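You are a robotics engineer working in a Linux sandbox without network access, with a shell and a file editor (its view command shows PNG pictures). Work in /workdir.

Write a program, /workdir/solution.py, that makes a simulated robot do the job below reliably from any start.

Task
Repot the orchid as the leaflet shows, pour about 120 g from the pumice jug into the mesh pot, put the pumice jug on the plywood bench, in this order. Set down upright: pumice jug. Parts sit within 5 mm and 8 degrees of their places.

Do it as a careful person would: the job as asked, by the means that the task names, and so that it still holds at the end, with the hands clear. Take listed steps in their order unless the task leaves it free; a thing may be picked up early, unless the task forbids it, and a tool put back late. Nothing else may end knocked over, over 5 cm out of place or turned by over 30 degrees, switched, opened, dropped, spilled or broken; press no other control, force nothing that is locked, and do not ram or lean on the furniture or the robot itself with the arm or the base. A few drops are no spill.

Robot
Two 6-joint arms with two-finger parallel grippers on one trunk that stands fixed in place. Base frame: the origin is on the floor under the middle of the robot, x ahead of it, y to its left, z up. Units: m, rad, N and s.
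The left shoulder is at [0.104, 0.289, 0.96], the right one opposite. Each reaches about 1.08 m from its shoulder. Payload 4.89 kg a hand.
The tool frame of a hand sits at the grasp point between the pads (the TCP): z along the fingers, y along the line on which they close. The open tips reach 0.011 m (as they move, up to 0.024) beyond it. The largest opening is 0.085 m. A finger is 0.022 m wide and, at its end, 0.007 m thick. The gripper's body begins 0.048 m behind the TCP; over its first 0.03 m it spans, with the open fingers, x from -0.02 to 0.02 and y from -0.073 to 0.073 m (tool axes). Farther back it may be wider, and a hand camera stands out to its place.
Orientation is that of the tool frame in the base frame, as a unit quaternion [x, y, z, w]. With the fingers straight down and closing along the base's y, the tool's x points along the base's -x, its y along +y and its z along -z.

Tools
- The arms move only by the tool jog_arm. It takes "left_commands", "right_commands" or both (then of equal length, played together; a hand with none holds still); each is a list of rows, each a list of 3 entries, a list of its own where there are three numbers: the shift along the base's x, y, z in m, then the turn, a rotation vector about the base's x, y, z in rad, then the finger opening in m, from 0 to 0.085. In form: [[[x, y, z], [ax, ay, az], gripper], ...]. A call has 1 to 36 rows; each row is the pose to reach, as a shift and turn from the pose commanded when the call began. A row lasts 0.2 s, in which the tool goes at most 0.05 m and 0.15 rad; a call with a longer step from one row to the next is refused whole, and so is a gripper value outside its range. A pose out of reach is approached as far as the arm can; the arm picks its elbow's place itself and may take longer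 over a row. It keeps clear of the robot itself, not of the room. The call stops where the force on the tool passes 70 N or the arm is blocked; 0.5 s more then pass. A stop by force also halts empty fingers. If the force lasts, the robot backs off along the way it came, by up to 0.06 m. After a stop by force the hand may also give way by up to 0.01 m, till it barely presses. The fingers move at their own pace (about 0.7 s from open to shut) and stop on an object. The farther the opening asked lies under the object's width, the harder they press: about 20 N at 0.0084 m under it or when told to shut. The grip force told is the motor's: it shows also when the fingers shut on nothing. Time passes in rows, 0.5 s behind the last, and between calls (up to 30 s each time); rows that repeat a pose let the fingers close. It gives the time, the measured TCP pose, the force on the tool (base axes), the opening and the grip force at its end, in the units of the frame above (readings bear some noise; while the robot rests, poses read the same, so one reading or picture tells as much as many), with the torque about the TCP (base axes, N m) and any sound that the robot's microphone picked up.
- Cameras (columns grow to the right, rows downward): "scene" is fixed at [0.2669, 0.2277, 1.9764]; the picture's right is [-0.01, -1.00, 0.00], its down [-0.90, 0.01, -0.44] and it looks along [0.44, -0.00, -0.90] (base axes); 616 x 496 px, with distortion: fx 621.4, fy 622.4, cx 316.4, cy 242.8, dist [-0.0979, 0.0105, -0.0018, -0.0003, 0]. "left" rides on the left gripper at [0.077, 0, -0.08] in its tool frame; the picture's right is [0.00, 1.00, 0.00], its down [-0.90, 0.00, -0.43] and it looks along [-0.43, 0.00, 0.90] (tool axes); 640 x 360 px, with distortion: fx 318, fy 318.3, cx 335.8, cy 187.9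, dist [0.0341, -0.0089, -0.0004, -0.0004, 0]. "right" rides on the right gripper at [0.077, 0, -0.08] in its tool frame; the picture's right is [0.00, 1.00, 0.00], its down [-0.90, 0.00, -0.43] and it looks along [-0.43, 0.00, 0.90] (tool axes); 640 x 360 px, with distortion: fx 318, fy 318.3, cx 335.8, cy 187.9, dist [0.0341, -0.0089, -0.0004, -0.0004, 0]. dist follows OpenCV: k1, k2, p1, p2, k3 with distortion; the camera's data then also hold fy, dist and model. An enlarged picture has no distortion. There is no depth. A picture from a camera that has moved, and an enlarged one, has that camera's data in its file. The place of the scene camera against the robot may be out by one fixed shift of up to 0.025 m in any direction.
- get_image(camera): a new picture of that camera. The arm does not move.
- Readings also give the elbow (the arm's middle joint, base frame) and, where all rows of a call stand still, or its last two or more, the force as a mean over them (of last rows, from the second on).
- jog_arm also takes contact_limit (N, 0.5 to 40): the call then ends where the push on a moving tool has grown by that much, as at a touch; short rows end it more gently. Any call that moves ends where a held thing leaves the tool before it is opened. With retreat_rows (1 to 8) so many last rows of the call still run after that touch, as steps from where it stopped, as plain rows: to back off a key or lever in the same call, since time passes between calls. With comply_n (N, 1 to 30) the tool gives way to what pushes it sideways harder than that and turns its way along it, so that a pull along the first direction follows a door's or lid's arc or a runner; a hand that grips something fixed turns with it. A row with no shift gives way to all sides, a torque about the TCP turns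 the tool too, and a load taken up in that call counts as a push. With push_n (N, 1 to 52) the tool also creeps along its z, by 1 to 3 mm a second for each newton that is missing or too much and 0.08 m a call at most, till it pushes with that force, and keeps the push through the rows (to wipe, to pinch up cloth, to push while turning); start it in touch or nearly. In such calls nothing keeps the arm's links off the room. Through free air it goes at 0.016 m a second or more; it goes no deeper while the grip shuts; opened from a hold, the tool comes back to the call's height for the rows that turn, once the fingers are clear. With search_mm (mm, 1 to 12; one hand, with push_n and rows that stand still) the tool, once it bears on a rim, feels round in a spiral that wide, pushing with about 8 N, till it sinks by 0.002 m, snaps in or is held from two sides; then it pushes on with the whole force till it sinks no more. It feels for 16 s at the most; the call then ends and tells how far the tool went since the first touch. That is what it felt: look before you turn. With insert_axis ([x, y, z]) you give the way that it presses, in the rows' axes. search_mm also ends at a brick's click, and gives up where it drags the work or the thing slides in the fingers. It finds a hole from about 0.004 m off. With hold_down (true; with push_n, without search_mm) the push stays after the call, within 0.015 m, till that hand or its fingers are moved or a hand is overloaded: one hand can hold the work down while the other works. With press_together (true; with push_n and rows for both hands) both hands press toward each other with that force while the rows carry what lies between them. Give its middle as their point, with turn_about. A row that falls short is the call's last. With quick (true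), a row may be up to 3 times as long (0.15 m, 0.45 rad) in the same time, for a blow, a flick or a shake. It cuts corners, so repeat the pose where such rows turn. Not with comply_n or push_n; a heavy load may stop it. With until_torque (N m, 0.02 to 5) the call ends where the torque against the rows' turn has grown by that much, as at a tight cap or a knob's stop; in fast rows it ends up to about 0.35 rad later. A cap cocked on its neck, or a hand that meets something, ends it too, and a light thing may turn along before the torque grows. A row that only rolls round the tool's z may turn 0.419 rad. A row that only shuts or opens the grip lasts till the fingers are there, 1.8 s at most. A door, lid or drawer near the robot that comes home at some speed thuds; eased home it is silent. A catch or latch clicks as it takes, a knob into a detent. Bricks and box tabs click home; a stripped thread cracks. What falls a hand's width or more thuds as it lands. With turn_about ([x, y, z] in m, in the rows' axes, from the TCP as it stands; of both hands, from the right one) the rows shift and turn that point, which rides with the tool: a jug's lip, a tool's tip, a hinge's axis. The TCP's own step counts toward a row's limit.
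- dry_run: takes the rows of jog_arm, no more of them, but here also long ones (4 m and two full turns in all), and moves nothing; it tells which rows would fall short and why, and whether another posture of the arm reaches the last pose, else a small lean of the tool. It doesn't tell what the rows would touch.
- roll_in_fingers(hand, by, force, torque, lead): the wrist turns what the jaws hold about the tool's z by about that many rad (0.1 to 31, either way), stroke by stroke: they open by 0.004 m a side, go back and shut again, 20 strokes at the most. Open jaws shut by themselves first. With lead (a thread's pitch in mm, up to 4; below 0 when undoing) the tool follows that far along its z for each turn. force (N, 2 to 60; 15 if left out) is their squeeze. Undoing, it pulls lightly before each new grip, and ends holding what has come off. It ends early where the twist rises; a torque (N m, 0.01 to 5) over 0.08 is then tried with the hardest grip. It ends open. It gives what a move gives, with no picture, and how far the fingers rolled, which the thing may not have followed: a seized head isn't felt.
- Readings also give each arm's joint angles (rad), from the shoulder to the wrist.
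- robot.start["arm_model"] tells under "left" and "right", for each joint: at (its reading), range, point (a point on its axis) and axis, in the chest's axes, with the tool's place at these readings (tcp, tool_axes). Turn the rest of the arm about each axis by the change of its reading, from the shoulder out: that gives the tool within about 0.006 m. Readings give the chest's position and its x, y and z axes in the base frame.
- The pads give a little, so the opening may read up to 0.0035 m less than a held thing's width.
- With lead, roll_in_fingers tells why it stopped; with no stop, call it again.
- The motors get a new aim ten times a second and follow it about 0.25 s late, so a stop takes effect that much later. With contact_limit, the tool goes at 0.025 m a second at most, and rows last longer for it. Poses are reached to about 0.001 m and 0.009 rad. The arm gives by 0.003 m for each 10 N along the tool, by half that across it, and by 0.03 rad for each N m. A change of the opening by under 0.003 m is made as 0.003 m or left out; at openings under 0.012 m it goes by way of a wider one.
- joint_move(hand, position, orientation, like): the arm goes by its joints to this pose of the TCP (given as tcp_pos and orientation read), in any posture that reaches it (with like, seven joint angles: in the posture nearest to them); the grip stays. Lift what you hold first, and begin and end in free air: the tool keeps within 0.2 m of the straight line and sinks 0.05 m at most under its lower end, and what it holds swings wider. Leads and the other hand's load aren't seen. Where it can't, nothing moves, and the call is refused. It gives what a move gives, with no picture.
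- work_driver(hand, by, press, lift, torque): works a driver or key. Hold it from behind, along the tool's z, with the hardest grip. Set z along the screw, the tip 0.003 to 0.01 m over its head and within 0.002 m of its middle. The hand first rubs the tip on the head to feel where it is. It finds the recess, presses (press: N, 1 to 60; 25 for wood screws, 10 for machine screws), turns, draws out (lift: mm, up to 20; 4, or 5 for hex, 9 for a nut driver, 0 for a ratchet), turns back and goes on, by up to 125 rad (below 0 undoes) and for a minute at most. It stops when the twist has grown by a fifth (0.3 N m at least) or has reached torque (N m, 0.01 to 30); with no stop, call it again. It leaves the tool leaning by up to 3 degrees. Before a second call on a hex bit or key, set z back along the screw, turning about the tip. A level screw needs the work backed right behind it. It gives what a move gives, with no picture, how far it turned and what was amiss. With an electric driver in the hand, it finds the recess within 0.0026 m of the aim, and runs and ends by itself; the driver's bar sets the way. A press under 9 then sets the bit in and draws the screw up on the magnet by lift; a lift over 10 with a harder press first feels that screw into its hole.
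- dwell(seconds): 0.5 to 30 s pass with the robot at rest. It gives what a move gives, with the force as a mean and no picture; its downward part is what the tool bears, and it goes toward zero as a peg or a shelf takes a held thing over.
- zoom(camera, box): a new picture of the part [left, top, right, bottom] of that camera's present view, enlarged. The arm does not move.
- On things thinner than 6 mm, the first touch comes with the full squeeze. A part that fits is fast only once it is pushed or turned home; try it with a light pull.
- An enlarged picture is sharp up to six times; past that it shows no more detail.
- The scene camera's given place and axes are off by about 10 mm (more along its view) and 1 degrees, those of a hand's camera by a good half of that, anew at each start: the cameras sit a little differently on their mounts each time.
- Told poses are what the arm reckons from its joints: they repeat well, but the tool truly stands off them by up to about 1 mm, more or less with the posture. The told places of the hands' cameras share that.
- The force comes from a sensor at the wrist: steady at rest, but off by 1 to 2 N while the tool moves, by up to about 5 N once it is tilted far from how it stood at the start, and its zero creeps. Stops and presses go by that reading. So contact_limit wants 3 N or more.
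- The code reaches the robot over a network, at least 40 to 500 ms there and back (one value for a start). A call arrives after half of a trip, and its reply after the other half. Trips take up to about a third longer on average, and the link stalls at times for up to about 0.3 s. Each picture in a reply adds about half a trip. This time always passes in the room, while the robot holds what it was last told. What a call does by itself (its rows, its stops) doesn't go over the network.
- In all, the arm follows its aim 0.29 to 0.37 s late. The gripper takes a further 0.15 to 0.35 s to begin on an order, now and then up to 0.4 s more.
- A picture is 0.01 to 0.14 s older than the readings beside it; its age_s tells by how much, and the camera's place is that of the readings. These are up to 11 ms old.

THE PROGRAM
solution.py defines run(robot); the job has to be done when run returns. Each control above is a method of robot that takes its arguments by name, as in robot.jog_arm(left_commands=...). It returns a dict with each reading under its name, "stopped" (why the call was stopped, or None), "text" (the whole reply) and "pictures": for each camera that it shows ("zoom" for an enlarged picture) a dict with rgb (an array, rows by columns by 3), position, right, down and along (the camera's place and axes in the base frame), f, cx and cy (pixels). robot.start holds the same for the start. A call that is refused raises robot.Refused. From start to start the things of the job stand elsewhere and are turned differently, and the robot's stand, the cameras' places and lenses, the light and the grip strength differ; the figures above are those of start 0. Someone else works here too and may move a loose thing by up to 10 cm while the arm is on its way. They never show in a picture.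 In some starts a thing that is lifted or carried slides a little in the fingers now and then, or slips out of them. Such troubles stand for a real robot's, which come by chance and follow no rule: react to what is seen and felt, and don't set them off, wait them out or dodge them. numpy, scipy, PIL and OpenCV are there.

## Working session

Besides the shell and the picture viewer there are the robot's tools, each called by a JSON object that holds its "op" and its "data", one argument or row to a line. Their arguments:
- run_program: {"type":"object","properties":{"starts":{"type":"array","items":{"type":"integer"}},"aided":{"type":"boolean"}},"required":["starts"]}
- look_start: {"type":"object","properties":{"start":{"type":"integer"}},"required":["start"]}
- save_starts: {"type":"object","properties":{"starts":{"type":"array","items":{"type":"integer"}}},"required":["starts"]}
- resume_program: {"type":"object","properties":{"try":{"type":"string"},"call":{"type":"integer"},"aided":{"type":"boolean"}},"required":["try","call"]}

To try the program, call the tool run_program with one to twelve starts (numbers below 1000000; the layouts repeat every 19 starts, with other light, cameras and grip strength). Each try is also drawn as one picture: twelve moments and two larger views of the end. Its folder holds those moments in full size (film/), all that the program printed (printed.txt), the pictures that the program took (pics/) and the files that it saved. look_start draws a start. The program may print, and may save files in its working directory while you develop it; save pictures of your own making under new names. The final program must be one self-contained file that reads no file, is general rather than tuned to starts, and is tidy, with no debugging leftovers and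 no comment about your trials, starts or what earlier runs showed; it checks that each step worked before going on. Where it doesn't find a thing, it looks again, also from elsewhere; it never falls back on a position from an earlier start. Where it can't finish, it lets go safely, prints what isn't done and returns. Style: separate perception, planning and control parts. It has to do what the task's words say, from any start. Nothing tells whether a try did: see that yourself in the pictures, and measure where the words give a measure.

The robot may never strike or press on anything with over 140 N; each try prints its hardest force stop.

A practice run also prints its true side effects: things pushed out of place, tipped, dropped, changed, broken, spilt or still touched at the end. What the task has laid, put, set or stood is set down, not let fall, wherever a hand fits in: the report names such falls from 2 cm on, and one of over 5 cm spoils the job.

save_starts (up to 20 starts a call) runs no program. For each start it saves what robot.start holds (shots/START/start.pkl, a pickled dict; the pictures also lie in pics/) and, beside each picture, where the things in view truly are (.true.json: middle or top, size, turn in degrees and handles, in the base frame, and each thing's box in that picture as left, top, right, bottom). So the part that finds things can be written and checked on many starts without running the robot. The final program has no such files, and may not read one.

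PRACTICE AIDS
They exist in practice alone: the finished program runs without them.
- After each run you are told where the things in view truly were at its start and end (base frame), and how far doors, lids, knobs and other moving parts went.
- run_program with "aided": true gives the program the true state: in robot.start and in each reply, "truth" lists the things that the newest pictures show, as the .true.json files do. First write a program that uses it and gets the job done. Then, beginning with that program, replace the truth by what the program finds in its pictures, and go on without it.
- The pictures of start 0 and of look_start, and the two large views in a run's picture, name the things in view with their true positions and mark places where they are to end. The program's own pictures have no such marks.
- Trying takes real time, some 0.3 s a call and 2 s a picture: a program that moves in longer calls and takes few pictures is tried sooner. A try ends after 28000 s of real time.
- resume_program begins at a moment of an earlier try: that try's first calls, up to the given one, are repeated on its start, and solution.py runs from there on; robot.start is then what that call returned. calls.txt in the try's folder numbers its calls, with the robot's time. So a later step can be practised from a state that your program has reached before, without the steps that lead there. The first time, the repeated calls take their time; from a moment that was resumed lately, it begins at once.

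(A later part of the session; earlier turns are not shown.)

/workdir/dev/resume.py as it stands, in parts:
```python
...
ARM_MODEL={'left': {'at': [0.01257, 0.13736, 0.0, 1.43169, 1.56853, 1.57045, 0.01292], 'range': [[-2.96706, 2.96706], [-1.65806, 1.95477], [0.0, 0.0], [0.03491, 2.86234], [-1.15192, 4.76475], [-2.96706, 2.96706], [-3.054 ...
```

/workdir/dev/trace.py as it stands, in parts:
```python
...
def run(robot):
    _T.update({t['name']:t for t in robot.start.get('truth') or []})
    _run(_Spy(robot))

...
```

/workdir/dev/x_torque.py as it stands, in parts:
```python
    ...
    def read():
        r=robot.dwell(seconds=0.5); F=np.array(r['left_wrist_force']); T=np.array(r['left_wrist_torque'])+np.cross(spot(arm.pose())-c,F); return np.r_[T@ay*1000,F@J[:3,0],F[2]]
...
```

```bash
cd /workdir; ls; cat build.sh; ls dev; cat dev/pushcover.py; cat dev/resume.py
```

```text
build.sh
dev
mont.py
pics
runs
shots
solution.py
src
start0
#!/bin/bash
cd /workdir; cat src/[a-f]_*.py > solution.py
for f in "$@"; do grep -v "^from lay\|^sys.path" dev/$f.py >> solution.py; done
python3 -c "import ast;ast.parse(open('/workdir/solution.py').read())"
aided.py
ba0.py
ba1.py
cal.pkl
dat.py
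e1.py
e10.py
e11.py
e12.py
e13.py
e14.py
e15.py
e16.py
e2.py
e3.py
e4.py
e5.py
e6.py
e7.py
e8.py
e9.py
gauge0.py
lay.py
lib0.py
lib1.py
logs.py
ls.sh
meas.py
mkworlds.py
mont.py
o.png
off.py
orch1.py
orch2.py
orch3.py
orch4.py
pt.py
pushcover.py
r237.py
resume.py
sim.py
sum.sh
t1.py
t2.py
t5.py
t_207.py
t_230.py
t_237.py
t_al.py
t_all.py
t_bench.py
t_cal.py
t_cov.py
t_cover.py
t_cur.py
t_dbg.py
t_dbg2.py
t_dbg3.py
t_dbg4.py
t_fall.py
t_g.py
t_hand.py
t_jug.py
t_kin.py
t_l.py
t_l2.py
t_look.py
t_m.py
t_moved.py
t_orc.py
t_pg.py
t_plan.py
t_pour.py
t_ris.py
t_seat.py
t_show.py
t_show2.py
t_su.py
t_up.py
t_v.py
t_w.py
t_why.py
trace.py
vis0.py
world0.py
worlds.pkl
x1.py
x2.py
x_drop.py
x_dry.py
x_fall.py
x_grip.py
x_land.py
x_lay.py
x_pour.py
x_survey.py
x_torque.py
_put=Hand.put; _PC=[]
def _put2(h):
    """dev test: makes the program's belief about the cover pot wrong, as if it had been moved"""
    if h.plan.part==RISER and not _PC:
        _PC.append(1); d=np.array([[-0.02,-0.045,0],[-0.09,-0.085,0]][int(h.bench.places[COVER][0,3]>0.75)])
        h.bench.places[COVER]=at(d)@h.bench.places[COVER]
        h.plan=replace(h.plan,goal=at(d)@h.plan.goal,entry=at(d)@h.plan.entry,retreat=at(d)@h.plan.retreat)
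        log('FAKE',d)
    _put(h)
Hand.put=_put2
_ins=Hand.install
def _ins2(h,p):
    if p==CONE: raise SystemExit
    _ins(h,p)
Hand.install=_ins2
_run2=run
def run(robot):
    with suppress(SystemExit): _run2(robot)

def shot(robot,name,P,half,cam='scene'):
    c=robot.get_image(camera=cam)['pictures'][cam]
    d=np.array(P)-c['position']; z=d@c['along']; x=c['cx']+c['f']*(d@c['right'])/z; y=c['cy']+c['f']*(d@c['down'])/z
    H,W=c['rgb'].shape[:2]; hh=min(max(half*c['f']/z,H/12),H/2); hw=hh*W/H; x=np.clip(x,hw,W-hw); y=np.clip(y,hh,H-hh)
    cv2.imwrite(name+'.png',robot.zoom(camera=cam,box=[int(x-hw),int(y-hh),int(x+hw),int(y+hh)])['pictures']['zoom']['rgb'][...,::-1])
def resumed(robot):
    if 'arm_model' not in robot.start: robot.start['arm_model']=ARM_MODEL
    for side in ('left','right'):
        if side not in robot.start['pictures']: robot.start['pictures'][side]=robot.get_image(camera=side)['pictures'][side]
    job=Job(robot)
    if robot.start['left_finger_force']>5: job.arm.opening=0.0
    else: job.arm.opening=min(0.085,robot.start['left_grip_width'])
    return job
def look_pose(P, eye, up):
    al=np.array(P,float)-eye; al/=np.linalg.norm(al); dn=-np.array(up,float); dn-=al*(dn@al); dn/=np.linalg.norm(dn); rt=np.cross(dn,al)
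    a=np.radians(25.6); M=np.column_stack([[0,1,0],[-np.cos(a),0,-np.sin(a)],[-np.sin(a),0,np.cos(a)]])
    T=np.eye(4); T[:3,:3]=np.column_stack([rt,dn,al])@M.T; T[:3,3]=np.array(eye)-T[:3,:3]@[0.077,0,-0.08]; return T
ARM_MODEL={'left': {'at': [0.01257, 0.13736, 0.0, 1.43169, 1.56853, 1.57045, 0.01292], 'range': [[-2.96706, 2.96706], [-1.65806, 1.95477], [0.0, 0.0], [0.03491, 2.86234], [-1.15192, 4.76475], [-2.96706, 2.96706], [-3.05433, 3.05433]], 'point': [[0.06, 0.42, 0.0], [0.0583, 0.282, 0.0], [0.0583, 0.282, 0.0], [0.1181, 0.4123, 0.421], [0.51, 0.4074, 0.4217], [0.5085, 0.2804, 0.4217], [0.6084, 0.2791, 0.3216]], 'axis': [[0.0, 0.0, -1.0], [0.0125, 0.9999, 0.0], [0.0, 0.0, 0.0], [0.0125, 0.9999, 0.0], [-0.0125, -0.9999, 0.0], [0.9999, -0.0125, -0.0005], [0.0006, 0.0004, 1.0]], 'slides': [False, False, False, False, False, False, False], 'tcp': [0.6083, 0.279, 0.1796], 'tool_axes': [[-1.0, -0.0004, 0.0006], [-0.0004, 1.0, -0.0004], [-0.0006, -0.0004, -1.0]]}, 'right': {'at': [0.16877, 0.00925, 0.0, 1.39853, 1.40813, 1.57149, 0.17017], 'range': [[-2.96706, 2.96706], [-1.65806, 1.95477], [0.0, 0.0], [0.03491, 2.86234], [-1.15192, 4.76475], [-2.96706, 2.96706], [-3.05433, 3.05433]], 'point': [[0.06, -0.42, 0.0], [0.0368, -0.284, 0.0], [0.0368, -0.284, 0.0], [0.0627, -0.4124, 0.425], [0.444, -0.3474, 0.4885], [0.4227, -0.2222, 0.4885], [0.5213, -0.2055, 0.3886]], 'axis': [[0.0, 0.0, 1.0], [-0.168, 0.9858, 0.0], [0.0, 0.0, 0.0], [-0.168, 0.9858, 0.0], [0.168, -0.9858, 0.0], [-0.9858, -0.168, -0.0003], [0.0004, -0.0007, -1.0]], 'slides': [False, False, False, False, False, False, False], 'tcp': [0.5214, -0.2056, 0.2465], 'tool_axes': [[-1.0, 0.0014, -0.0004], [0.0014, 1.0, -0.0007], [0.0004, -0.0007, -1.0]]}}
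```

```bash
cd /workdir; cat src/f_job.py
```

```text
# ======================================================================================
# The job
# ======================================================================================

# The right hand keeps out of the way, with its camera looking across the bench.
WATCHING = at([0.6, -0.42, 1.2], 90) @ turn(Y, -40) @ DOWN
# Once it comes near, to measure that camera by the cover pot, and the left hand makes room.
NEAR_THE_COVER = at([-0.1, -0.2, 0.34], 65) @ turn(Y, -20) @ DOWN
STANDING_ASIDE = at([0.7, 0.44, 1.2], -30) @ DOWN
# To look down into the jug, that camera goes here, counted from the jug's foot.
OVER_THE_JUG = at(0.39 * Z, 60) @ DOWN
# Until the bench has been seen, everything under this level and beyond this side counts as solid.
UNSEEN = np.array([0.3, 0.53, 1.02])
# The middle of the space in front of the arm that is searched, at the usual height of a bench.
SEARCHED = np.array([0.75, 0.2, 0.74])
OVERVIEW = [at((x, y, z), yaw) @ turn(Y, pitch) @ DOWN for x, y, z, yaw, pitch in (
    (0.5, 0.2, 1.2, 0, 0), (0.7, 0.2, 1.15, 60, -20), (0.7, -0.05, 1.2, 90, 20),
    (0.75, 0.35, 1.2, -60, 0), (0.8, 0.45, 1.2, -90, 20), (0.8, 0.15, 1.15, -90, -20))]
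# From out here the camera looks down along the leaflet, and sees the room in front of it.
FAR_OUT = [at((0.93, 0.22, 1.11), 150) @ turn(Y, 25) @ DOWN, at((1.03, 0.22, 1.09), 150) @ turn(Y, 45) @ DOWN]
# Views for measuring the camera's mount: what to look at, heading, slant and spin.
CALIBRATION = ((RISER, 70, 35, 0), (RISER, 0, 10, 0), (RISER, -70, 35, 0), (RISER, -20, 30, -110),
               (COVER, 0, 45, 0), (COVER, 0, 20, 70))
# Views for measuring a thing: distance, and the heading and slant of each.
SIDES = {COVER: (0.28, (0, 20)), RISER: (0.26, (0, 12)), MESH: (0.24, (0, 20)), CONE: (0.24, (0, 15)),
         ORCHID: (0.34, (45, 35), (-30, 35)), CANE: (0.28, (45, 40), (-30, 40)),
         GAUGE: (0.2, (30, 40), (-35, 40)), TAG: (0.2, (30, 40), (-35, 40)), JUG: (0.28, (0, 20))}
# How much of the margin round things is given up, in turn, where there is no way otherwise.
GIVES = (0, 0.004, 0.01)
# Places tried in turn where a thing does not go in, along and across the camera's view.
NUDGES = 0.0018 * np.array([(0, 0), (1, 0), (-1, 0), (0, 1), (0, -1), (2, 0), (-2, 0),
                            (1, 1), (1, -1), (-1, -1), (-1, 1), (3, 0), (-3, 0)])


class Bench:
    """Keeps track of where things are, and takes the hand's camera round to find out."""

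    def __init__(self, arm):
        self.arm, self.places = arm, {}
        self.edges, self.clutter = UNSEEN, np.zeros((1, 3))
        self.homes, self.lost = {}, {}      # where things were first taken, and where they left the hand

    def space(self, *without, give=0.0):
        clouds = [apply(pose, part.surface) for part, pose in self.places.items() if part not in without]
        return Space(self.arm.kinematics, self.edges, clouds + [self.clutter], give)

    def seat(self, part):
        host, place = SEATS[part]
        return self.places[host] @ place

    def in_pot(self, part):
        return part != COVER and norm((spot(self.places[part]) - spot(self.places[COVER]))[:2]) < COVER_RIM

    def fallen(self, part):
        return part in FALLEN and tilt_of(self.places[part]) > (20 if self.in_pot(part) else 10)

    def misfit(self, part):
        """How far a part is from its place, as a share of the tolerance.

        Round parts may face any way, and the tag is turned by its slot. A turn of the mesh pot shifts its tubes."""
        error = inv(self.seat(part)) @ self.places[part]
        twist = 0 if part.period <= 15 or part == TAG else abs(wrap(yaw_of(error), part.period))
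        point = part.height / 2 * Z * (part in RODS)
        shift = norm(apply(error, point) - point) + (np.radians(twist) * norm(spot(CANE_TUBE)) if part == MESH else 0)
        return max(shift / SHIFT_ALLOWED, twist / TURN_ALLOWED, tilt_of(error) / TURN_ALLOWED)

    def move(self, part, goal):
        """Notes that a thing has been put down; what sits in it has come along."""
        change = goal @ inv(self.places[part])
        for other, (host, _) in SEATS.items():
            if host == part and self.in_pot(other):
                self.places[other] = change @ self.places[other]
        self.places[part] = goal

    def reach(self, poses):
        """Takes the empty hand to the first of the poses to which there is a way, and opens it."""
        for give, pose in product(GIVES, poses):
            way = self.space(give=give).route(self.arm.aim, pose, max(self.arm.opening, 0.01))
            if way is not None:
                self.arm.travel([*way[::2], pose])
                if self.arm.opening < 0.085:
                    self.arm.grip(0.085)
                return
        raise Failed("the hand has no way to go")

    def overview(self, poses=OVERVIEW):
        views = []
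        for pose in poses:
            self.reach([pose])
            views.append(self.arm.picture())
        return views

    def views(self, points, distance, sides, ignored):
        """Pictures of the points from sides given by heading, slant and spin; some things may be in the way."""
        views, middle = [], (points.min(0) + points.max(0)) / 2
        for side in sides:
            self.reach(viewpoints(self.space(), self.space(*ignored), self.arm.lens, middle, distance, *side,
                                  used=[spot(view.pose) for view in views]))
            views.append(self.arm.picture(points))
        return views

    def close_ups(self, part, distance, sides):
        return self.views(apply(self.places[part], part.surface), distance, sides,
                          (part, COVER, MESH, HOLDER, OLD_POT, RISER, CONE))

    def note(self, part, pose):
        """Keeps a measured pose. The cover pot is round, and the tag's two faces look alike."""
        if part == COVER:
            pose = at(spot(pose))
        if part == TAG and pose[:3, 0] @ self.places.get(TAG, DOWN)[:3, 0] < 0:
            pose = pose @ turn(Z, 180)
        self.places[part] = pose
        if part == ORCHID and part not in self.homes:
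            self.places[OLD_POT] = at([*spot(pose)[:2], self.level()])

    def level(self):
        return self.places[COVER][2, 3] if COVER in self.places else SEARCHED[2]

    def spots(self, part, middle, radius, ruled_out=()):
        """Places to search on the bench, without those that other things take up."""
        places = around(np.r_[middle[:2], self.level()], radius)
        places = places[(places[:, 0] > self.edges[0]) & (places[:, 1] < self.edges[1] + OVERHANG)]
        others = [spot(pose) for other, pose in self.places.items() if other not in (part, HOLDER, OLD_POT)]
        for other in [*others, *ruled_out]:
            places = places[norm((places - other)[:, :2], axis=1) > 0.035]
        return places

    def search(self, part, views, ruled_out=()):
        """Notes the likeliest place at which a thing stands upright; the short rods stand near the cane's hole."""
        near_cane = part in (GAUGE, TAG)
        middle, radius = (spot(self.homes.get(CANE, self.places[CANE])), 0.13) if near_cane else (SEARCHED, 0.45)
        places = self.spots(part, middle, radius, ruled_out) + part.foot * Z
        self.note(part, find(LOOKS[part], part.period, views, places)[0])

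    def survey(self):
        """Finds the bench and everything on it, and measures how the camera sits on the hand."""
        camera, views = self.arm.camera, self.overview()
        balance(camera, views)
        for parts in ((COVER,), (RISER, MESH)):
            for part in parts:
                self.search(part, views)
            self.places = calibrate(camera, list(product(self.places, views)), self.places)
        for part in (ORCHID, JUG, CONE, CANE, TAG):
            self.search(part, views)
        cane, tag = spot(self.places[CANE]), spot(self.places[TAG])
        self.places[GAUGE] = at((cane + tag) / 2)
        self.places[HOLDER] = at((cane + tag) / 2 - GAUGE.foot * Z, bearing(cane - tag) + 90)
        further = self.overview(FAR_OUT)
        self.edges, self.clutter = survey_bench(views, self.level(), self.places)
        sightings = [(part, *self.close_ups(part, 0.26, [side])) for part, *side in CALIBRATION]
        better = calibrate(camera, sightings + list(product((COVER, RISER), views)), self.places)
        shift = at(spot(better[COVER]) - spot(self.places[COVER]))
        self.places = {part: better.get(part, shift @ pose) for part, pose in self.places.items()}
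        self.edges, self.clutter = survey_bench(views + further, self.level(), self.places)

    def measure(self, part, aside=0):
        """Measures a thing from close by; False if it is not about where it was thought to be."""
        if self.fallen(part):
            return self.measure_fallen(part, aside)
        distance, *sides = SIDES[part]
        views = self.close_ups(part, distance, [(heading + aside, slant) for heading, slant in sides])
        guess, edges = self.places[part], bare(LOOKS[part])
        looks, radius = (edges, 0.012) if self.in_pot(part) else (LOOKS[part], 0.024)
        pose, support = find(looks, part.period, views, around(spot(guess), radius))
        if support < looks.enough + 0.1 or self.in_pot(part):
            pose, support = max([(pose, support)] + [fit(edges, views, start, plays(0.005, 0.008, 5, 5))
                                                     for start in (pose, guess)], key=lambda pair: pair[1])
        if support < looks.enough or part in RODS and colour_score(looks, views, pose[None], 0.001)[0] < 0:
            return False
        self.note(part, pose)
        if self.in_pot(part) and part not in (RISER, MESH):
            pose, support = fit(bare(LOOKS[MESH]), views, self.places[MESH], plays(0.002, 0.001, yaw=2))
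            if support > 0.5:
                self.note(MESH, pose)
        return True

    def measure_fallen(self, part, aside):
        """As measure, from three sides; of a lying cane, the end that is easier to take counts as its top."""
        guess = self.places[part]
        middle, heading = apply(guess, part.height / 2 * Z), bearing(-guess[:3, 2]) + aside
        points = apply(guess, part.surface)
        views = self.views(np.vstack([points - 0.02, points + 0.02]), SIDES[part][0] + 0.02,
                           [(heading, 40), (heading + 70, 30), (heading - 70, 30)], [part])
        pose, support = find_fallen(part, views, around(np.r_[middle[:2], self.level()], 0.03))
        if support < FALLEN[part][1].enough:
            return False
        gap = apply(pose, part.surface)[:, 2].min() - self.level()
        pose = at(-gap * Z) @ pose if part in RODS and gap < 0.003 else pose
        if part == CANE and tilt_of(pose) > 60:
            pose = min(pose, end_for_end(part, pose), key=partial(taking_cost, self.space(part), *PICKED_UP[part]))
        self.places[part] = pose @ turn(Z, bearing(pose[2]) if part.period <= 15 else 0)
        return True

    def look(self, part):
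        """Measures a thing, from elsewhere if need be; if it is gone, searches for it upright and fallen."""
        if self.measure(part) or self.measure(part, aside=-40):
            return
        belief, ruled_out = self.places[part], []
        last = np.r_[self.lost.pop(part, spot(belief))[:2], self.level()]
        for radius, heading in ((0.22, 0), (0.4, 35)):
            views = self.overview()
            self.search(part, views, ruled_out)
            if self.measure(part):
                return
            ruled_out.append(spot(self.places[part]))
            if part in FALLEN:
                self.places[part] = belief
                views += self.views(circle(0.4, 0, 8) + last, 0.42,
                                    [(heading + swing, 20) for swing in (0, 70, -70)], self.places)
                self.places[part] = find_fallen(part, views, self.spots(part, last, radius))[0]
                if self.measure(part):
                    return
            self.places[part] = belief
        raise Failed(f"the {part.name} is not to be found")

    def check_cover(self):
        """Looks whether the cover pot has been moved; if not, its place from the survey is the better one."""
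        known = self.places[COVER]
        self.look(COVER)
        if norm(spot(self.places[COVER]) - spot(known)) < 0.004:
            self.places[COVER] = known

    def still_there(self, part):
        guess, looks = self.places[part], FALLEN[part][1] if self.fallen(part) else LOOKS[part]
        pose, support = fit(bare(looks), [self.arm.picture(apply(guess, part.surface))], guess,
                            plays(0.0015, 0.0005, yaw=1.5))
        return support > min(0.45, looks.enough - 0.1) and norm(spot(pose) - spot(guess)) < 0.004


class Hand:
    """Takes things and puts them in their places."""

    def __init__(self, arm, bench):
        self.arm, self.bench = arm, bench
        self.plan = None            # the transfer under way while the hand holds a thing

    def choose(self, thing, offers):
        """A transfer, and the way to it, for the first offer of a handling and goals that can be carried out."""
        for give in GIVES:
            space, whole = self.bench.space(thing, give=give), self.bench.space(give=give)
            for part, goals in offers(space):
                for plan in islice(plan_transfers(space, part, self.bench.places[part], goals), 20):
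                    if space.route(plan.lift[-1], plan.entry[0], part.held[1], part, plan.held) is not None:
                        way = whole.route(self.arm.aim, plan.approach[0], part.opening)
                        if way is not None:
                            return plan, way
        raise Failed(f"there is no way to move the {thing.name}")

    def get_ready(self, part, offers):
        """Takes the open hand up to a thing, and plans anew if that has been moved in the meantime."""
        unmoved = False
        for _ in range(3):
            plan, way = self.choose(part, offers)
            self.arm.opening = plan.part.opening
            self.arm.travel([*way[::2], way[-1]])
            if unmoved or self.bench.still_there(part):
                return plan
            before = spot(self.bench.places[part])
            self.bench.look(part)
            unmoved = norm(spot(self.bench.places[part]) - before) < 0.004
        raise Failed(f"the {part.name} does not stay where it is")

    def take(self, thing, offers):
        """Grips a thing and lifts it; the fingers feel their way in."""
        plan = self.get_ready(thing, offers)
        part = plan.part
        self.bench.homes.setdefault(part, self.bench.places[part])
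        arrived = self.arm.feel(plan.approach)
        if part.flat and norm(spot(self.arm.pose()) - spot(plan.approach[-1])) < 0.003:
            if arrived:
                self.arm.feel([at(-0.004 * Z) @ plan.approach[-1]], 0.001)
            rise = (self.arm.pose()[2, 3] - plan.approach[-1][2, 3]) * Z
            plan = plan.regripped(inv(at(rise) @ plan.lift[0]) @ self.bench.places[part])
        elif not arrived:
            self.arm.follow(plan.approach[:1], 0.01)
            raise Failed(f"the fingers met something on their way to the {part.name}")
        self.plan = plan
        self.arm.grip(part.squeeze)
        if not (self.arm.holds(part) and self.arm.follow(plan.lift, 0.01) and self.arm.holds(part)):
            raise Failed(f"the {part.name} is not in the hand")

    def carry(self, tool):
        """Takes the hand with the held thing to a pose."""
        arm, part, held = self.arm, self.plan.part, self.plan.held
        for give in GIVES:
            way = self.bench.space(part, give=give).route(arm.aim, tool, arm.width() + 0.002, part, held)
            if way is not None:
                break
        else:
            raise Failed(f"there is no way to carry the {part.name}")
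        arm.travel([*way[::2], way[-1]])
        if not arm.holds(part):
            raise Failed(f"the {part.name} is no longer in the hand")

    def check_grip(self):
        """Looks at the held thing, and allows for it if it has slid."""
        arm, part, held = self.arm, self.plan.part, self.plan.held
        if np.isfinite(part.slack):
            seen, support = held_pose(part, arm.picture(apply(arm.pose() @ held, part.surface)), arm.pose(), held)
            if support > 0.5 and norm(spot(seen) - spot(held)) > part.slack:
                self.plan = self.plan.regripped(seen)

    def lower(self):
        """Lowers the held thing until it rests in its place, feeling for the opening if it is blocked."""
        arm, entry = self.arm, self.plan.entry
        seat, path = entry[-1], entry[:-1]
        across = toward(bearing(seat[:3, 1]))
        for nudge in NUDGES * (2 if np.isfinite(self.plan.part.slack) else 1):
            shift = at(nudge @ [np.cross(across, Z), across])
            free = arm.feel(shift @ [*path, at(0.005 * Z) @ seat]) and arm.feel([shift @ at(-0.008 * Z) @ seat], 0.001)
            height = arm.pose()[2, 3] - seat[2, 3]
            if not arm.holds(self.plan.part):
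                break
            if not free and height < self.plan.part.early:
                return
            clear = entry[0] if free else at(0.006 * Z) @ inv(shift) @ arm.pose()
            arm.follow([shift @ clear], 0.01)
            path = [clear, *(pose for pose in entry[:-1] if pose[2, 3] < clear[2, 3] - 0.003)]
        arm.follow(entry[:1], 0.01)
        raise Failed(f"the {self.plan.part.name} does not go into its place")

    def put(self):
        """Carries the held thing to its goal, sets it down and draws back."""
        self.carry(self.plan.entry[0])
        self.check_grip()
        self.lower()
        plan, self.plan = self.plan, None
        shift = at(spot(self.arm.pose()) - spot(plan.entry[-1]))
        self.bench.move(plan.part, plan.goal)
        self.arm.let_go(plan.part.release)
        self.arm.follow(shift @ plan.retreat, 0.01)

    def free(self):
        """After a mishap: puts back what is still held, or sets it down on the spot, and lets go."""
        if self.plan is None:
            return
        arm, plan = self.arm, self.plan
        if arm.holds(plan.part):
            try:
                self.plan = plan.undone()
                return self.put()
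            except Failed:
                pose = arm.aim @ plan.held
                upright = at(spot(pose), yaw_of(pose)) @ inv(plan.held)
                arm.feel([upright, at(-0.3 * Z) @ upright])
        self.plan, self.bench.lost[plan.part] = None, spot(arm.pose() @ plan.held)
        arm.let_go(plan.part.opening)
        arm.feel([at(spot(plan.approach[0]) - spot(plan.approach[-1])) @ arm.aim])

    def offers(self, part, space):
        """Ways to handle a part, each with goals: its seat, or else stops on the way there."""
        bench = self.bench
        pose, seat = bench.places[part], bench.seat(part)
        if bench.fallen(part):
            yield from rescues(space, part, pose, seat, bench.homes.get(part, seat))
            return
        if norm(spot(seat) - spot(pose)) < 0.012:
            part = replace(part, lift=0.004, entry=0.004)
        elif bench.in_pot(part):
            part = replace(part, lift=part.entry)
        yield part, [(seat, 0)]
        if np.isfinite(plan_end(space, part, seat, part.entry, part.release)[0]).any():
            yield from product([part], detours(space, part, pose, seat))

    def install(self, part):
        """Moves a part until it is seen to sit in its place; the mesh pot is set right again if it was pushed."""
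        for allowed in (part.aim,) * 3 + (0.9,) * 3:
            if not self.bench.in_pot(MESH):
                self.bench.check_cover()
            self.bench.look(part)
            if self.bench.misfit(part) < allowed:
                break
            self.take(part, partial(self.offers, part))
            self.put()
        else:
            raise Failed(f"the {part.name} does not sit in its place")
        if SEATS[part][0] == MESH and self.bench.misfit(MESH) > 0.85:
            self.install(MESH)


class Pouring:
    """Pours in rounds, and reads in between how far the level in the jug has sunk."""

    def __init__(self, hand, watcher):
        self.hand, self.watcher, self.arm, self.bench = hand, watcher, hand.arm, hand.bench
        self.taken, self.firm = None, False     # the transfer as the jug was taken, and whether that grip holds
        self.levels, self.stirred = [], True    # the levels read, and whether the last one is out of date

    @property
    def held(self):
        return self.hand.plan.held

    def poured(self):
        return GRAMS_A_METRE * (self.levels[0] - self.levels[-1]) if self.levels else 0.0

    def align_watcher(self):
        """Measures how the other hand's camera sits, from near and far views of things whose places are known."""
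        places, sightings = self.bench.places, []
        self.bench.reach([STANDING_ASIDE])
        for pose, parts in ((places[COVER] @ NEAR_THE_COVER, [COVER]), (WATCHING, [COVER, RISER])):
            self.watcher.follow([pose])
            sightings += [(part, self.watcher.picture(apply(places[part], part.surface))) for part in parts]
        calibrate(self.watcher.camera, sightings, places, doubt=0.0005)

    def take_jug(self):
        """Takes the jug by its handle; if that is out of reach, the jug is first moved by its rim."""
        bench, hand = self.bench, self.hand
        bench.look(JUG)
        jug = pouring_jug(bench.space(JUG), bench.places[MESH])
        if taking_cost(bench.space(JUG), jug, bench.places[JUG]) > min(grasp.cost for grasp in jug.grasps) + 1:
            hand.take(JUG, lambda space: [(JUG, jug_stations(space, jug, bench.places[COVER]))])
            hand.put()
            bench.look(JUG)
        hand.take(JUG, lambda space: [(jug, [(bench.places[JUG], 0)])])
        self.taken, self.firm = hand.plan, True

    def watch_jug(self):
        """Looks at the held jug from the side, allows for any slide, and judges the grip."""
        tool = self.arm.pose()
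        seen, support = hanging_pose(self.watcher.picture(apply(tool @ self.held, JUG.surface)), tool, self.held)
        slide = norm(apply(seen, HANDLE_CORNER) - apply(self.taken.held, HANDLE_CORNER))
        if support < 0.25 or slide > 0.025 or not self.arm.holds(self.taken.part):
            raise Failed("the jug is not seen in the hand")
        self.hand.plan, self.firm = levelled(self.bench.space(JUG), self.taken, seen), slide < 0.01

    def move_jug(self, poses, angle=4.8):
        self.arm.travel(np.array(poses) @ inv(self.held), angle)

    def read_level(self):
        """Looks into the jug with the other hand's camera; pumice that has been tipped is first shaken level."""
        shake = shaking(self.bench.space(JUG), self.bench.places[JUG], self.held)
        shown = shake[-1]
        self.hand.carry(shown @ inv(self.held))
        if self.levels:
            self.move_jug(shake, 8)
        self.watch_jug()
        views, jugs = [], []
        try:
            self.watcher.travel([at(spot(shown)) @ OVER_THE_JUG @ inv(self.watcher.lens)])
            for angle in (-8, 8, 0):
                self.move_jug([swayed(shown, angle)])
                jugs.append(self.arm.pose() @ self.held)
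                views.append(self.watcher.picture(apply(shown, circle(0.06, JUG_HEIGHT, 12))))
        finally:
            self.watcher.travel([WATCHING])
        level = pumice_level(views, jugs)
        if level is not None:
            self.levels.append(level)
            self.stirred = False

    def tip(self, tilts):
        """Rocks the jug over the pot once at each tilt, so that the grains trickle; it stops if the grip gives."""
        pot, space = self.bench.places[MESH], self.bench.space(JUG)
        roll = pouring_roll(space, pot, inv(self.taken.held))[1]
        way = [tipped(pot, tilt, roll) for tilt in (45, 55, 65, 78)]
        self.hand.carry(way[0] @ inv(self.held))
        try:
            self.move_jug(way[:3])
            for tilt in tilts:
                self.watch_jug()
                rocking = [tipped(pot, tilt, roll + rock) for rock in ROCKING]
                self.firm &= np.isfinite(space.strain(np.array(rocking) @ inv(self.held)))
                if not self.firm:
                    break
                if not self.stirred:
                    self.stirred = True
                    self.move_jug([way[3], rocking[0]])
                self.move_jug(rocking, 8.3)
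        finally:
            self.move_jug(way[3 if self.stirred else 2::-1])

    def pour(self):
        """Tips the jug and reads its level in turn until enough is out; a grip that has given is renewed."""
        for _ in range(50):
            missing = GRAMS_TO_POUR - self.poured()
            if missing < 5:
                return
            if self.hand.plan is None:
                self.take_jug()
            elif not self.firm:
                self.hand.put()
            elif self.stirred:
                self.read_level()
            else:
                self.tip(pouring_tilts(self.levels[-1], missing))
        raise Failed(f"only about {self.poured():.0f} g came out of the jug")

    def put_jug_down(self):
        if self.hand.plan is not None:
            self.hand.put()
        self.bench.look(JUG)


class Job:
    """The steps of the task, in their order."""

    def __init__(self, robot):
        self.arm, self.watcher = Arm(robot, "left"), Arm(robot, "right")
        self.bench = Bench(self.arm)
        self.hand = Hand(self.arm, self.bench)
        self.pouring = Pouring(self.hand, self.watcher)

    def get_set(self):
        self.watcher.follow([WATCHING])
        self.arm.follow(OVERVIEW[:1])

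    def run(self):
        """Does the steps in order, each again after a mishap, and gives those that are not done."""
        steps = [("raising the hands", self.get_set), ("finding the things", self.bench.survey),
                 ("getting a second view", self.pouring.align_watcher)]
        steps += [(f"placing the {part.name}", partial(self.hand.install, part)) for part in SEATS]
        steps += [("pouring the pumice", self.pouring.pour), ("setting the jug down", self.pouring.put_jug_down)]
        mishaps = 0
        while steps and mishaps < 4:
            name, step = steps[0]
            try:
                step()
                steps, mishaps = steps[1:], 0
            except (Failed, ValueError) as failure:         # the latter: a picture with nothing in it to measure
                print(f"While {name}: {failure}.")
                mishaps += 1
                with suppress(Failed):
                    self.hand.free()
        with suppress(Failed):
            self.bench.reach(OVERVIEW)
        return [name for name, _ in steps]


def run(robot):
    job = Job(robot)
    undone = job.run()
    print("Not done: " + ", ".join(undone) if undone else f"Done; about {job.pouring.poured():.0f} g were poured.")
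```

```bash
cd /workdir; python3 - <<'E'
s=open('dev/pushcover.py').read()
am=[l for l in open('dev/resume.py') if l.startswith('ARM_MODEL')][0]
s=s.replace("def run(robot):\n","def run(robot):\n    if 'arm_model' not in robot.start: robot.start['arm_model']=ARM_MODEL\n    robot.start.setdefault('pictures',{})\n    for side in ('left','right'):\n        if side not in robot.start['pictures']: robot.start['pictures'][side]=robot.get_image(camera=side)['pictures'][side]\n")
open('dev/pushcover.py','w').write(am+'\n'+s)
E
grep -n "robot.start" src/*.py; cat dev/trace.py; head -5 runs/072_start256/calls.txt | cut -c1-200; ./build.sh trace pushcover
```

```text
src/e_control.py:11:        self.robot, self.side, self.reading = robot, side, robot.start
src/e_control.py:13:        self.kinematics, self.camera = Kinematics(robot.start, side), Camera()
src/e_control.py:14:        self.finder = View(robot.start["pictures"][side], self.camera)

import pickle as _pk, time as _tm, traceback as _tb
np.set_printoptions(precision=1,suppress=True,linewidth=200)
_S={'n':0,'job':None}
def log(*a):
    j=_S['job']
    with open('log.txt','a') as f: print(f"{j.arm.reading['time']:5.0f}" if j else '',*a,file=f)
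def _pack(views):
    return [dict(png=cv2.imencode('.png',np.uint8(np.round(np.exp(v.light)-8)))[1],told=v.told,focal=v.focal,centre=v.centre,lens=v.lens,fingers=v.fingers) for v in views]
def _save(kind,name,views,**more):
    _S['n']+=1; j=_S['job']
    _pk.dump(dict(kind=kind,name=name,views=_pack(views),places={p.name:P for p,P in j.bench.places.items()},tool=j.arm.pose(),width=j.arm.width(),mount=j.arm.camera.mount,wood=j.arm.camera.wood,edges=j.bench.edges,**more),open(f"d{_S['n']:03d}_{kind}_{name.replace(' ','')}.pkl",'wb'))
def _fmt(P): return f"[{P[0,3]*1000:.1f} {P[1,3]*1000:.1f} {P[2,3]*1000:.1f}] yaw {yaw_of(P):.1f} tilt {tilt_of(P):.1f}"
def _hook(owner,name,after):
    old=owner[name] if isinstance(owner,dict) else getattr(owner,name)
    def new(*a,**k):
        r=old(*a,**k); after(r,*a,**k); return r
    owner.__setitem__(name,new) if isinstance(owner,dict) else setattr(owner,name,new)
_G=globals(); _V=[]; _F=[]
_hook(Job,'__init__',lambda r,j,rb:_S.update(job=j))
_hook(Arm,'picture',lambda r,*a:_V.append(r))
_hook(_G,'fit',lambda r,*a:_F.append(r))
_hook(_G,'find',lambda r,*a:(_F.clear(),_F.append(r)))
def _ff(r,p,views,places):
    _F.clear(); _F.append(r)
    if len(places)>500: log('search fallen',p.name,_fmt(r[0]),f'su {r[1]:.2f}'); _V.clear(); _save('scan',p.name,views,true=dict(_T),spots=places)
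_hook(_G,'find_fallen',_ff)
def _flush(kind,name,**m): _save(kind,name,_V,**m); _V.clear()
_hook(Bench,'overview',lambda r,b,*a:_flush('further' if a else 'survey','all'))
_hook(Bench,'search',lambda r,b,p,*a:log('search',p.name,_fmt(b.places[p]),f'su {_F[0][1]:.2f}'))
def _sv(r,b):
    _flush('calib','all',clutter=b.clutter); m=b.arm.camera.mount; log('mount',spot(m)*1000,np.degrees(rotvec(np.eye(4),m))*10,'edges',b.edges*1000,'cover',_fmt(b.places[COVER]))
_hook(Bench,'survey',_sv)
def _ms(r,b,p,**k):
    e=inv(b.seat(p))@b.places[p] if p in SEATS and b.in_pot(p) else None
    log('look' if r else 'MISSED',p.name,_fmt(b.places[p]),'su',*[f'{s:.2f}' for _,s in _F[:4]],*(('SEAT',spot(e)*1000,round(wrap(yaw_of(e),p.period),1),round(b.misfit(p),2),b.misfit(p)<p.aim) if e is not None else ())); _flush('look',p.name,true=dict(_T))
_hook(Bench,'measure',_ms)
def _st(r,b,p):
    if not r or _F[-1][1]<0.55: log('near' if r else 'NOT THERE',p.name,_fmt(_F[-1][0]),f'{_F[-1][1]:.2f}')
    _flush('near',p.name)
_hook(Bench,'still_there',_st)
def _hp(r,p,v,tool,held):
    log('  held',p.name,tool[:3,:3]@(spot(r[0])-spot(held))*1000,f'ang {np.degrees(norm(rotvec(r[0],held))):.1f} su {r[1]:.2f}'); _flush('carried',p.name,held=held)
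_hook(_G,'held_pose',_hp)
_hook(Hand,'take',lambda r,h,p,o:log('  took',p.name,'w',h.arm.width(),'F',h.arm.reading['left_finger_force'],'tool',_fmt(h.arm.pose())))
_hook(Arm,'let_go',lambda r,a,o:(a.opening!=o or abs(a.width()-o)>0.001) and log('WEDGED?',o,a.width(),a.opening))
_feel=Arm.feel; _N=[]
_hook(Arm,'feel',lambda r,a,*x:_N.append(r))
_lw=Hand.lower
def _lower(h):
    _N.clear()
    try: _lw(h)
    finally: log('  lowered',h.plan.part.name,'feels',len(_N),(spot(h.arm.pose())-spot(h.plan.entry[-1]))*1000,f'tilt {tilt_of(h.arm.pose()@h.plan.held):.0f}')
Hand.lower=_lower
def _al(r,p):
    m=p.watcher.camera.mount; log('align',spot(m)*1000,np.degrees(rotvec(np.eye(4),m))*10,*[f'{s:.2f}' for _,s in _F[-6:]]); _flush('align','cover')
_hook(Pouring,'align_watcher',_al)
_L=[None]
def _wj(r,p):
    sl=(apply(p.held,HANDLE_CORNER)-apply(p.taken.held,HANDLE_CORNER))*1000; sw=np.degrees(rotvec(p.taken.held,p.held))[1]; P=p.arm.pose()@p.held; t=_T.get('pumice jug')
    now=np.r_[sl,sw]
    if _L[0] is None or abs(now-_L[0]).max()>3.5 or _F[-1][1]<0.4 or not p.firm:
        log('   jug slid',sl[::2],'swing',round(sw,1),f'su {_F[-1][1]:.2f} tilt {tilt_of(P):.1f}','' if p.firm else 'LOOSE',*(('err',(apply(P,np.array([0.019,0,0.0625]))-t['centre'])*1000,round(tilt_of(P)-t['tilt'],1)) if t else ()))
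    _L[0]=now; _flush('side','jug',held=p.held,true=t)
_hook(Pouring,'watch_jug',_wj)
_hook(Pouring,'tip',lambda r,p,t:log('TIP',len(t),np.array(t)[[0,-1]]))
_hook(Pouring,'read_level',lambda r,p:log('POURED',round(p.poured(),1),'level',_S['level'] and round(_S['level']*1000,1)))
_pl=pumice_level
def pumice_level(views,jugs):
    _save('level','jug',views,jugs=jugs); _V.clear(); r=_pl(views,jugs); _S['level']=r; return r
_fh=Hand.free
def _free(j):
    import sys; log('MISHAP',sys.exc_info()[1],'| w',j.arm.width(),_fmt(j.arm.pose()),j.arm.reading['stopped']); _fh(j)
Hand.free=_free

_T={}
_NAMES={RISER:'pot riser',MESH:'mesh pot',CONE:'air cone',ORCHID:'potbound orchid',CANE:'green cane',GAUGE:'water level gauge',TAG:'yellow name tag',JUG:'pumice jug',COVER:'glazed cover pot'}
def _true(part):
    t=_T.get(_NAMES[part])
    if t is None: return None
    c=np.array(t['centre']); c[2]=t['foot_top_z'][0]; y=t['yaw']
    if part==JUG: c=c-0.019*toward(y)
    if part==ORCHID: c=c+0.0043*toward(y)-0.004*Z
    if part in (MESH,COVER): y+=90
    if part==TAG: y-=90
    return at(c,y)
class _Spy:
    def __init__(s,r): s._r=r
    def __getattr__(s,n):
        f=getattr(s._r,n)
        if n=='jog_arm':
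            def h(**k):
                r=f(**k)
                for l in r['text'].split('\n'):
                    if 'leant' in l or (l.startswith('hardest') and l!=_S.get('hard')):
                        log('LEANT' if 'leant' in l else 'PRESS',l,np.array(r['left_tcp_pos'])*1000,np.array(r['left_joint angles']).round(2).tolist(),[x.name for x in _tb.extract_stack()[-8:-1]])
                        if l.startswith('hardest'): _S['hard']=l
                return r
            return h
        if n not in ('zoom','get_image'): return f
        def g(**k):
            r=f(**k); _T.update({t['name']:t for t in r.get('truth') or []}); return r
        return g
def _tl(r,b,p,**k):
    P=_true(p)
    if P is not None and (b.fallen(p) or _T[_NAMES[p]]['tilt']>12):
        t=_T[_NAMES[p]]; log('    TRUE',p.name,'mid err',(apply(b.places[p],(p.surface.min(0)+p.surface.max(0))/2)-t['centre'])*1000,'tilt',t['tilt'],'at',(t['centre']-spot(b.places[COVER]))*1000)
    elif P is not None:
        M=b.places[p]; m=apply(M,0.1*Z)-0.1*Z if p==CANE else spot(M)
        log('    TRUE',p.name,'meas-true',(m-spot(P))*1000,round(wrap(yaw_of(M)-yaw_of(P),p.period),1),'tilt',_T[_NAMES[p]]['tilt'])
_hook(Bench,'measure',_tl)
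_run=run
def run(robot):
    _T.update({t['name']:t for t in robot.start.get('truth') or []})
    _run(_Spy(robot))

_ch=Hand.choose
def _choose(h,thing,offers):
    gs=[]
    def o(space):
        gs.append(space.give); return offers(space)
    r=_ch(h,thing,o)
    if gs[-1]: log('GIVE',gs[-1],thing.name)
    return r
Hand.choose=_choose

_cc=Bench.check_cover
def _check_cover(b):
    k=b.places[COVER]; _cc(b)
    if b.places[COVER] is not k: log('COVER MOVED',(spot(b.places[COVER])-spot(k))*1000)
Bench.check_cover=_check_cover
1 5.2 s jog_arm
2 7.0 s jog_arm
3 9.2 s jog_arm
4 9.4 s get_image
5 15.3 s jog_arm
```

{"op": "resume_program", "data": {
  "try": "072_start256",
  "call": 1
}}

```text
start 256: the program ran to its end; ended at 368 s after 128 calls; force stops 0; side effects: none; picture: runs/074_start256/film.png
truly, at the start (base frame, m): pot riser middle [0.504, 0.096, 0.75], turned -126.0 degrees; mesh pot middle [0.7, -0.133, 0.793], turned 71.0 degrees; air cone middle [0.461, 0.234, 0.764], turned 88.0 degrees; potbound orchid middle [0.724, 0.372, 0.869], turned -97.0 degrees; green cane middle [0.538, 0.349, 0.846], turned -90.0 degrees; water level gauge middle [0.535, 0.301, 0.791], turned -90.0 degrees; yellow name tag middle [0.536, 0.251, 0.791], turned -90.0 degrees; pumice jug middle [0.511, -0.156, 0.803], turned 167.0 degrees; plywood bench top [0.76, -0.179, 0.74], turned -90.0 degrees; green riser middle [0.55, -0.306, 0.807], turned -90.0 degrees; red riser middle [0.55, -0.254, 0.784], turned -90.0 degrees; blue riser middle [0.55, -0.358, 0.799], turned -90.0 degrees; outgrown clear pot middle [0.724, 0.368, 0.776], turned -97.0 degrees; yellow mist nozzle middle [0.68, -0.244, 0.755], turned -90.0 degrees; yellow riser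 middle [0.55, -0.41, 0.792], turned -90.0 degrees; glazed cover pot middle [0.68, 0.161, 0.798], turned -90.0 degrees
truly, at the end (base frame, m): mesh pot middle [0.68, 0.162, 0.821], turned -90.0 degrees; air cone middle [0.461, 0.234, 0.764], turned 88.0 degrees; potbound orchid middle [0.724, 0.372, 0.869], turned -97.0 degrees; green cane middle [0.538, 0.349, 0.846], turned -90.0 degrees; water level gauge middle [0.535, 0.301, 0.791], turned -90.0 degrees; yellow name tag middle [0.536, 0.251, 0.791], turned -90.0 degrees; pumice jug middle [0.511, -0.156, 0.803], turned 167.0 degrees; plywood bench top [0.76, -0.179, 0.74], turned -90.0 degrees; glazed cover pot middle [0.68, 0.161, 0.798], turned -90.0 degrees; outgrown clear pot middle [0.724, 0.368, 0.776], turned -97.0 degrees; leaflet middle [0.937, 0.068, 0.873], turned -78.0 degrees; blue riser middle [0.55, -0.358, 0.799], turned -90.0 degrees; yellow riser middle [0.55, -0.41, 0.792], turned -90.0 degrees; green riser middle [0.55, -0.306, 0.807], turned -90.0 degrees; red riser middle [0.55, -0.254, 0.784], turned -90.0 degrees
While placing the riser: the riser does not go into its place.
```

{"op": "resume_program", "data": {
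  "try": "072_start252",
  "call": 1
}}

```text
start 252: the program ran to its end; ended at 408 s after 120 calls; force stops 0; side effects: none; picture: runs/075_start252/film.png
truly, at the start (base frame, m): pot riser middle [0.55, -0.034, 0.75], turned 100.0 degrees; mesh pot middle [0.784, -0.007, 0.793], turned -177.0 degrees; air cone middle [0.647, 0.148, 0.764], turned -56.0 degrees; potbound orchid middle [0.736, 0.34, 0.869], turned -72.0 degrees; green cane middle [0.638, 0.349, 0.846], turned -90.0 degrees; water level gauge middle [0.635, 0.301, 0.791], turned -90.0 degrees; yellow name tag middle [0.636, 0.251, 0.791], turned -90.0 degrees; pumice jug middle [0.735, -0.147, 0.803], turned 6.0 degrees; plywood bench top [0.86, -0.179, 0.74], turned -90.0 degrees; green riser middle [0.65, -0.306, 0.807], turned -90.0 degrees; red riser middle [0.65, -0.254, 0.784], turned -90.0 degrees; blue riser middle [0.65, -0.358, 0.799], turned -90.0 degrees
truly, at the end (base frame, m): pot riser middle [0.785, 0.164, 0.758], turned 150.0 degrees; mesh pot middle [0.784, 0.164, 0.821], turned -90.0 degrees; air cone middle [0.647, 0.148, 0.764], turned -56.0 degrees; potbound orchid middle [0.736, 0.34, 0.869], turned -72.0 degrees; green cane middle [0.638, 0.349, 0.846], turned -90.0 degrees; water level gauge middle [0.635, 0.301, 0.791], turned -90.0 degrees; yellow name tag middle [0.636, 0.251, 0.791], turned -90.0 degrees; pumice jug middle [0.735, -0.147, 0.803], turned 6.0 degrees; plywood bench top [0.86, -0.179, 0.74], turned -90.0 degrees; glazed cover pot middle [0.783, 0.164, 0.798], turned -90.0 degrees; outgrown clear pot middle [0.737, 0.336, 0.776], turned -72.0 degrees; leaflet middle [0.993, 0.219, 0.873], turned -97.0 degrees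; blue riser middle [0.65, -0.358, 0.799], turned -90.0 degrees; yellow riser middle [0.65, -0.41, 0.792], turned -90.0 degrees; green riser middle [0.65, -0.306, 0.807], turned -90.0 degrees; pressure gauge middle [0.65, -0.462, 0.771], turned -90.0 degrees
```

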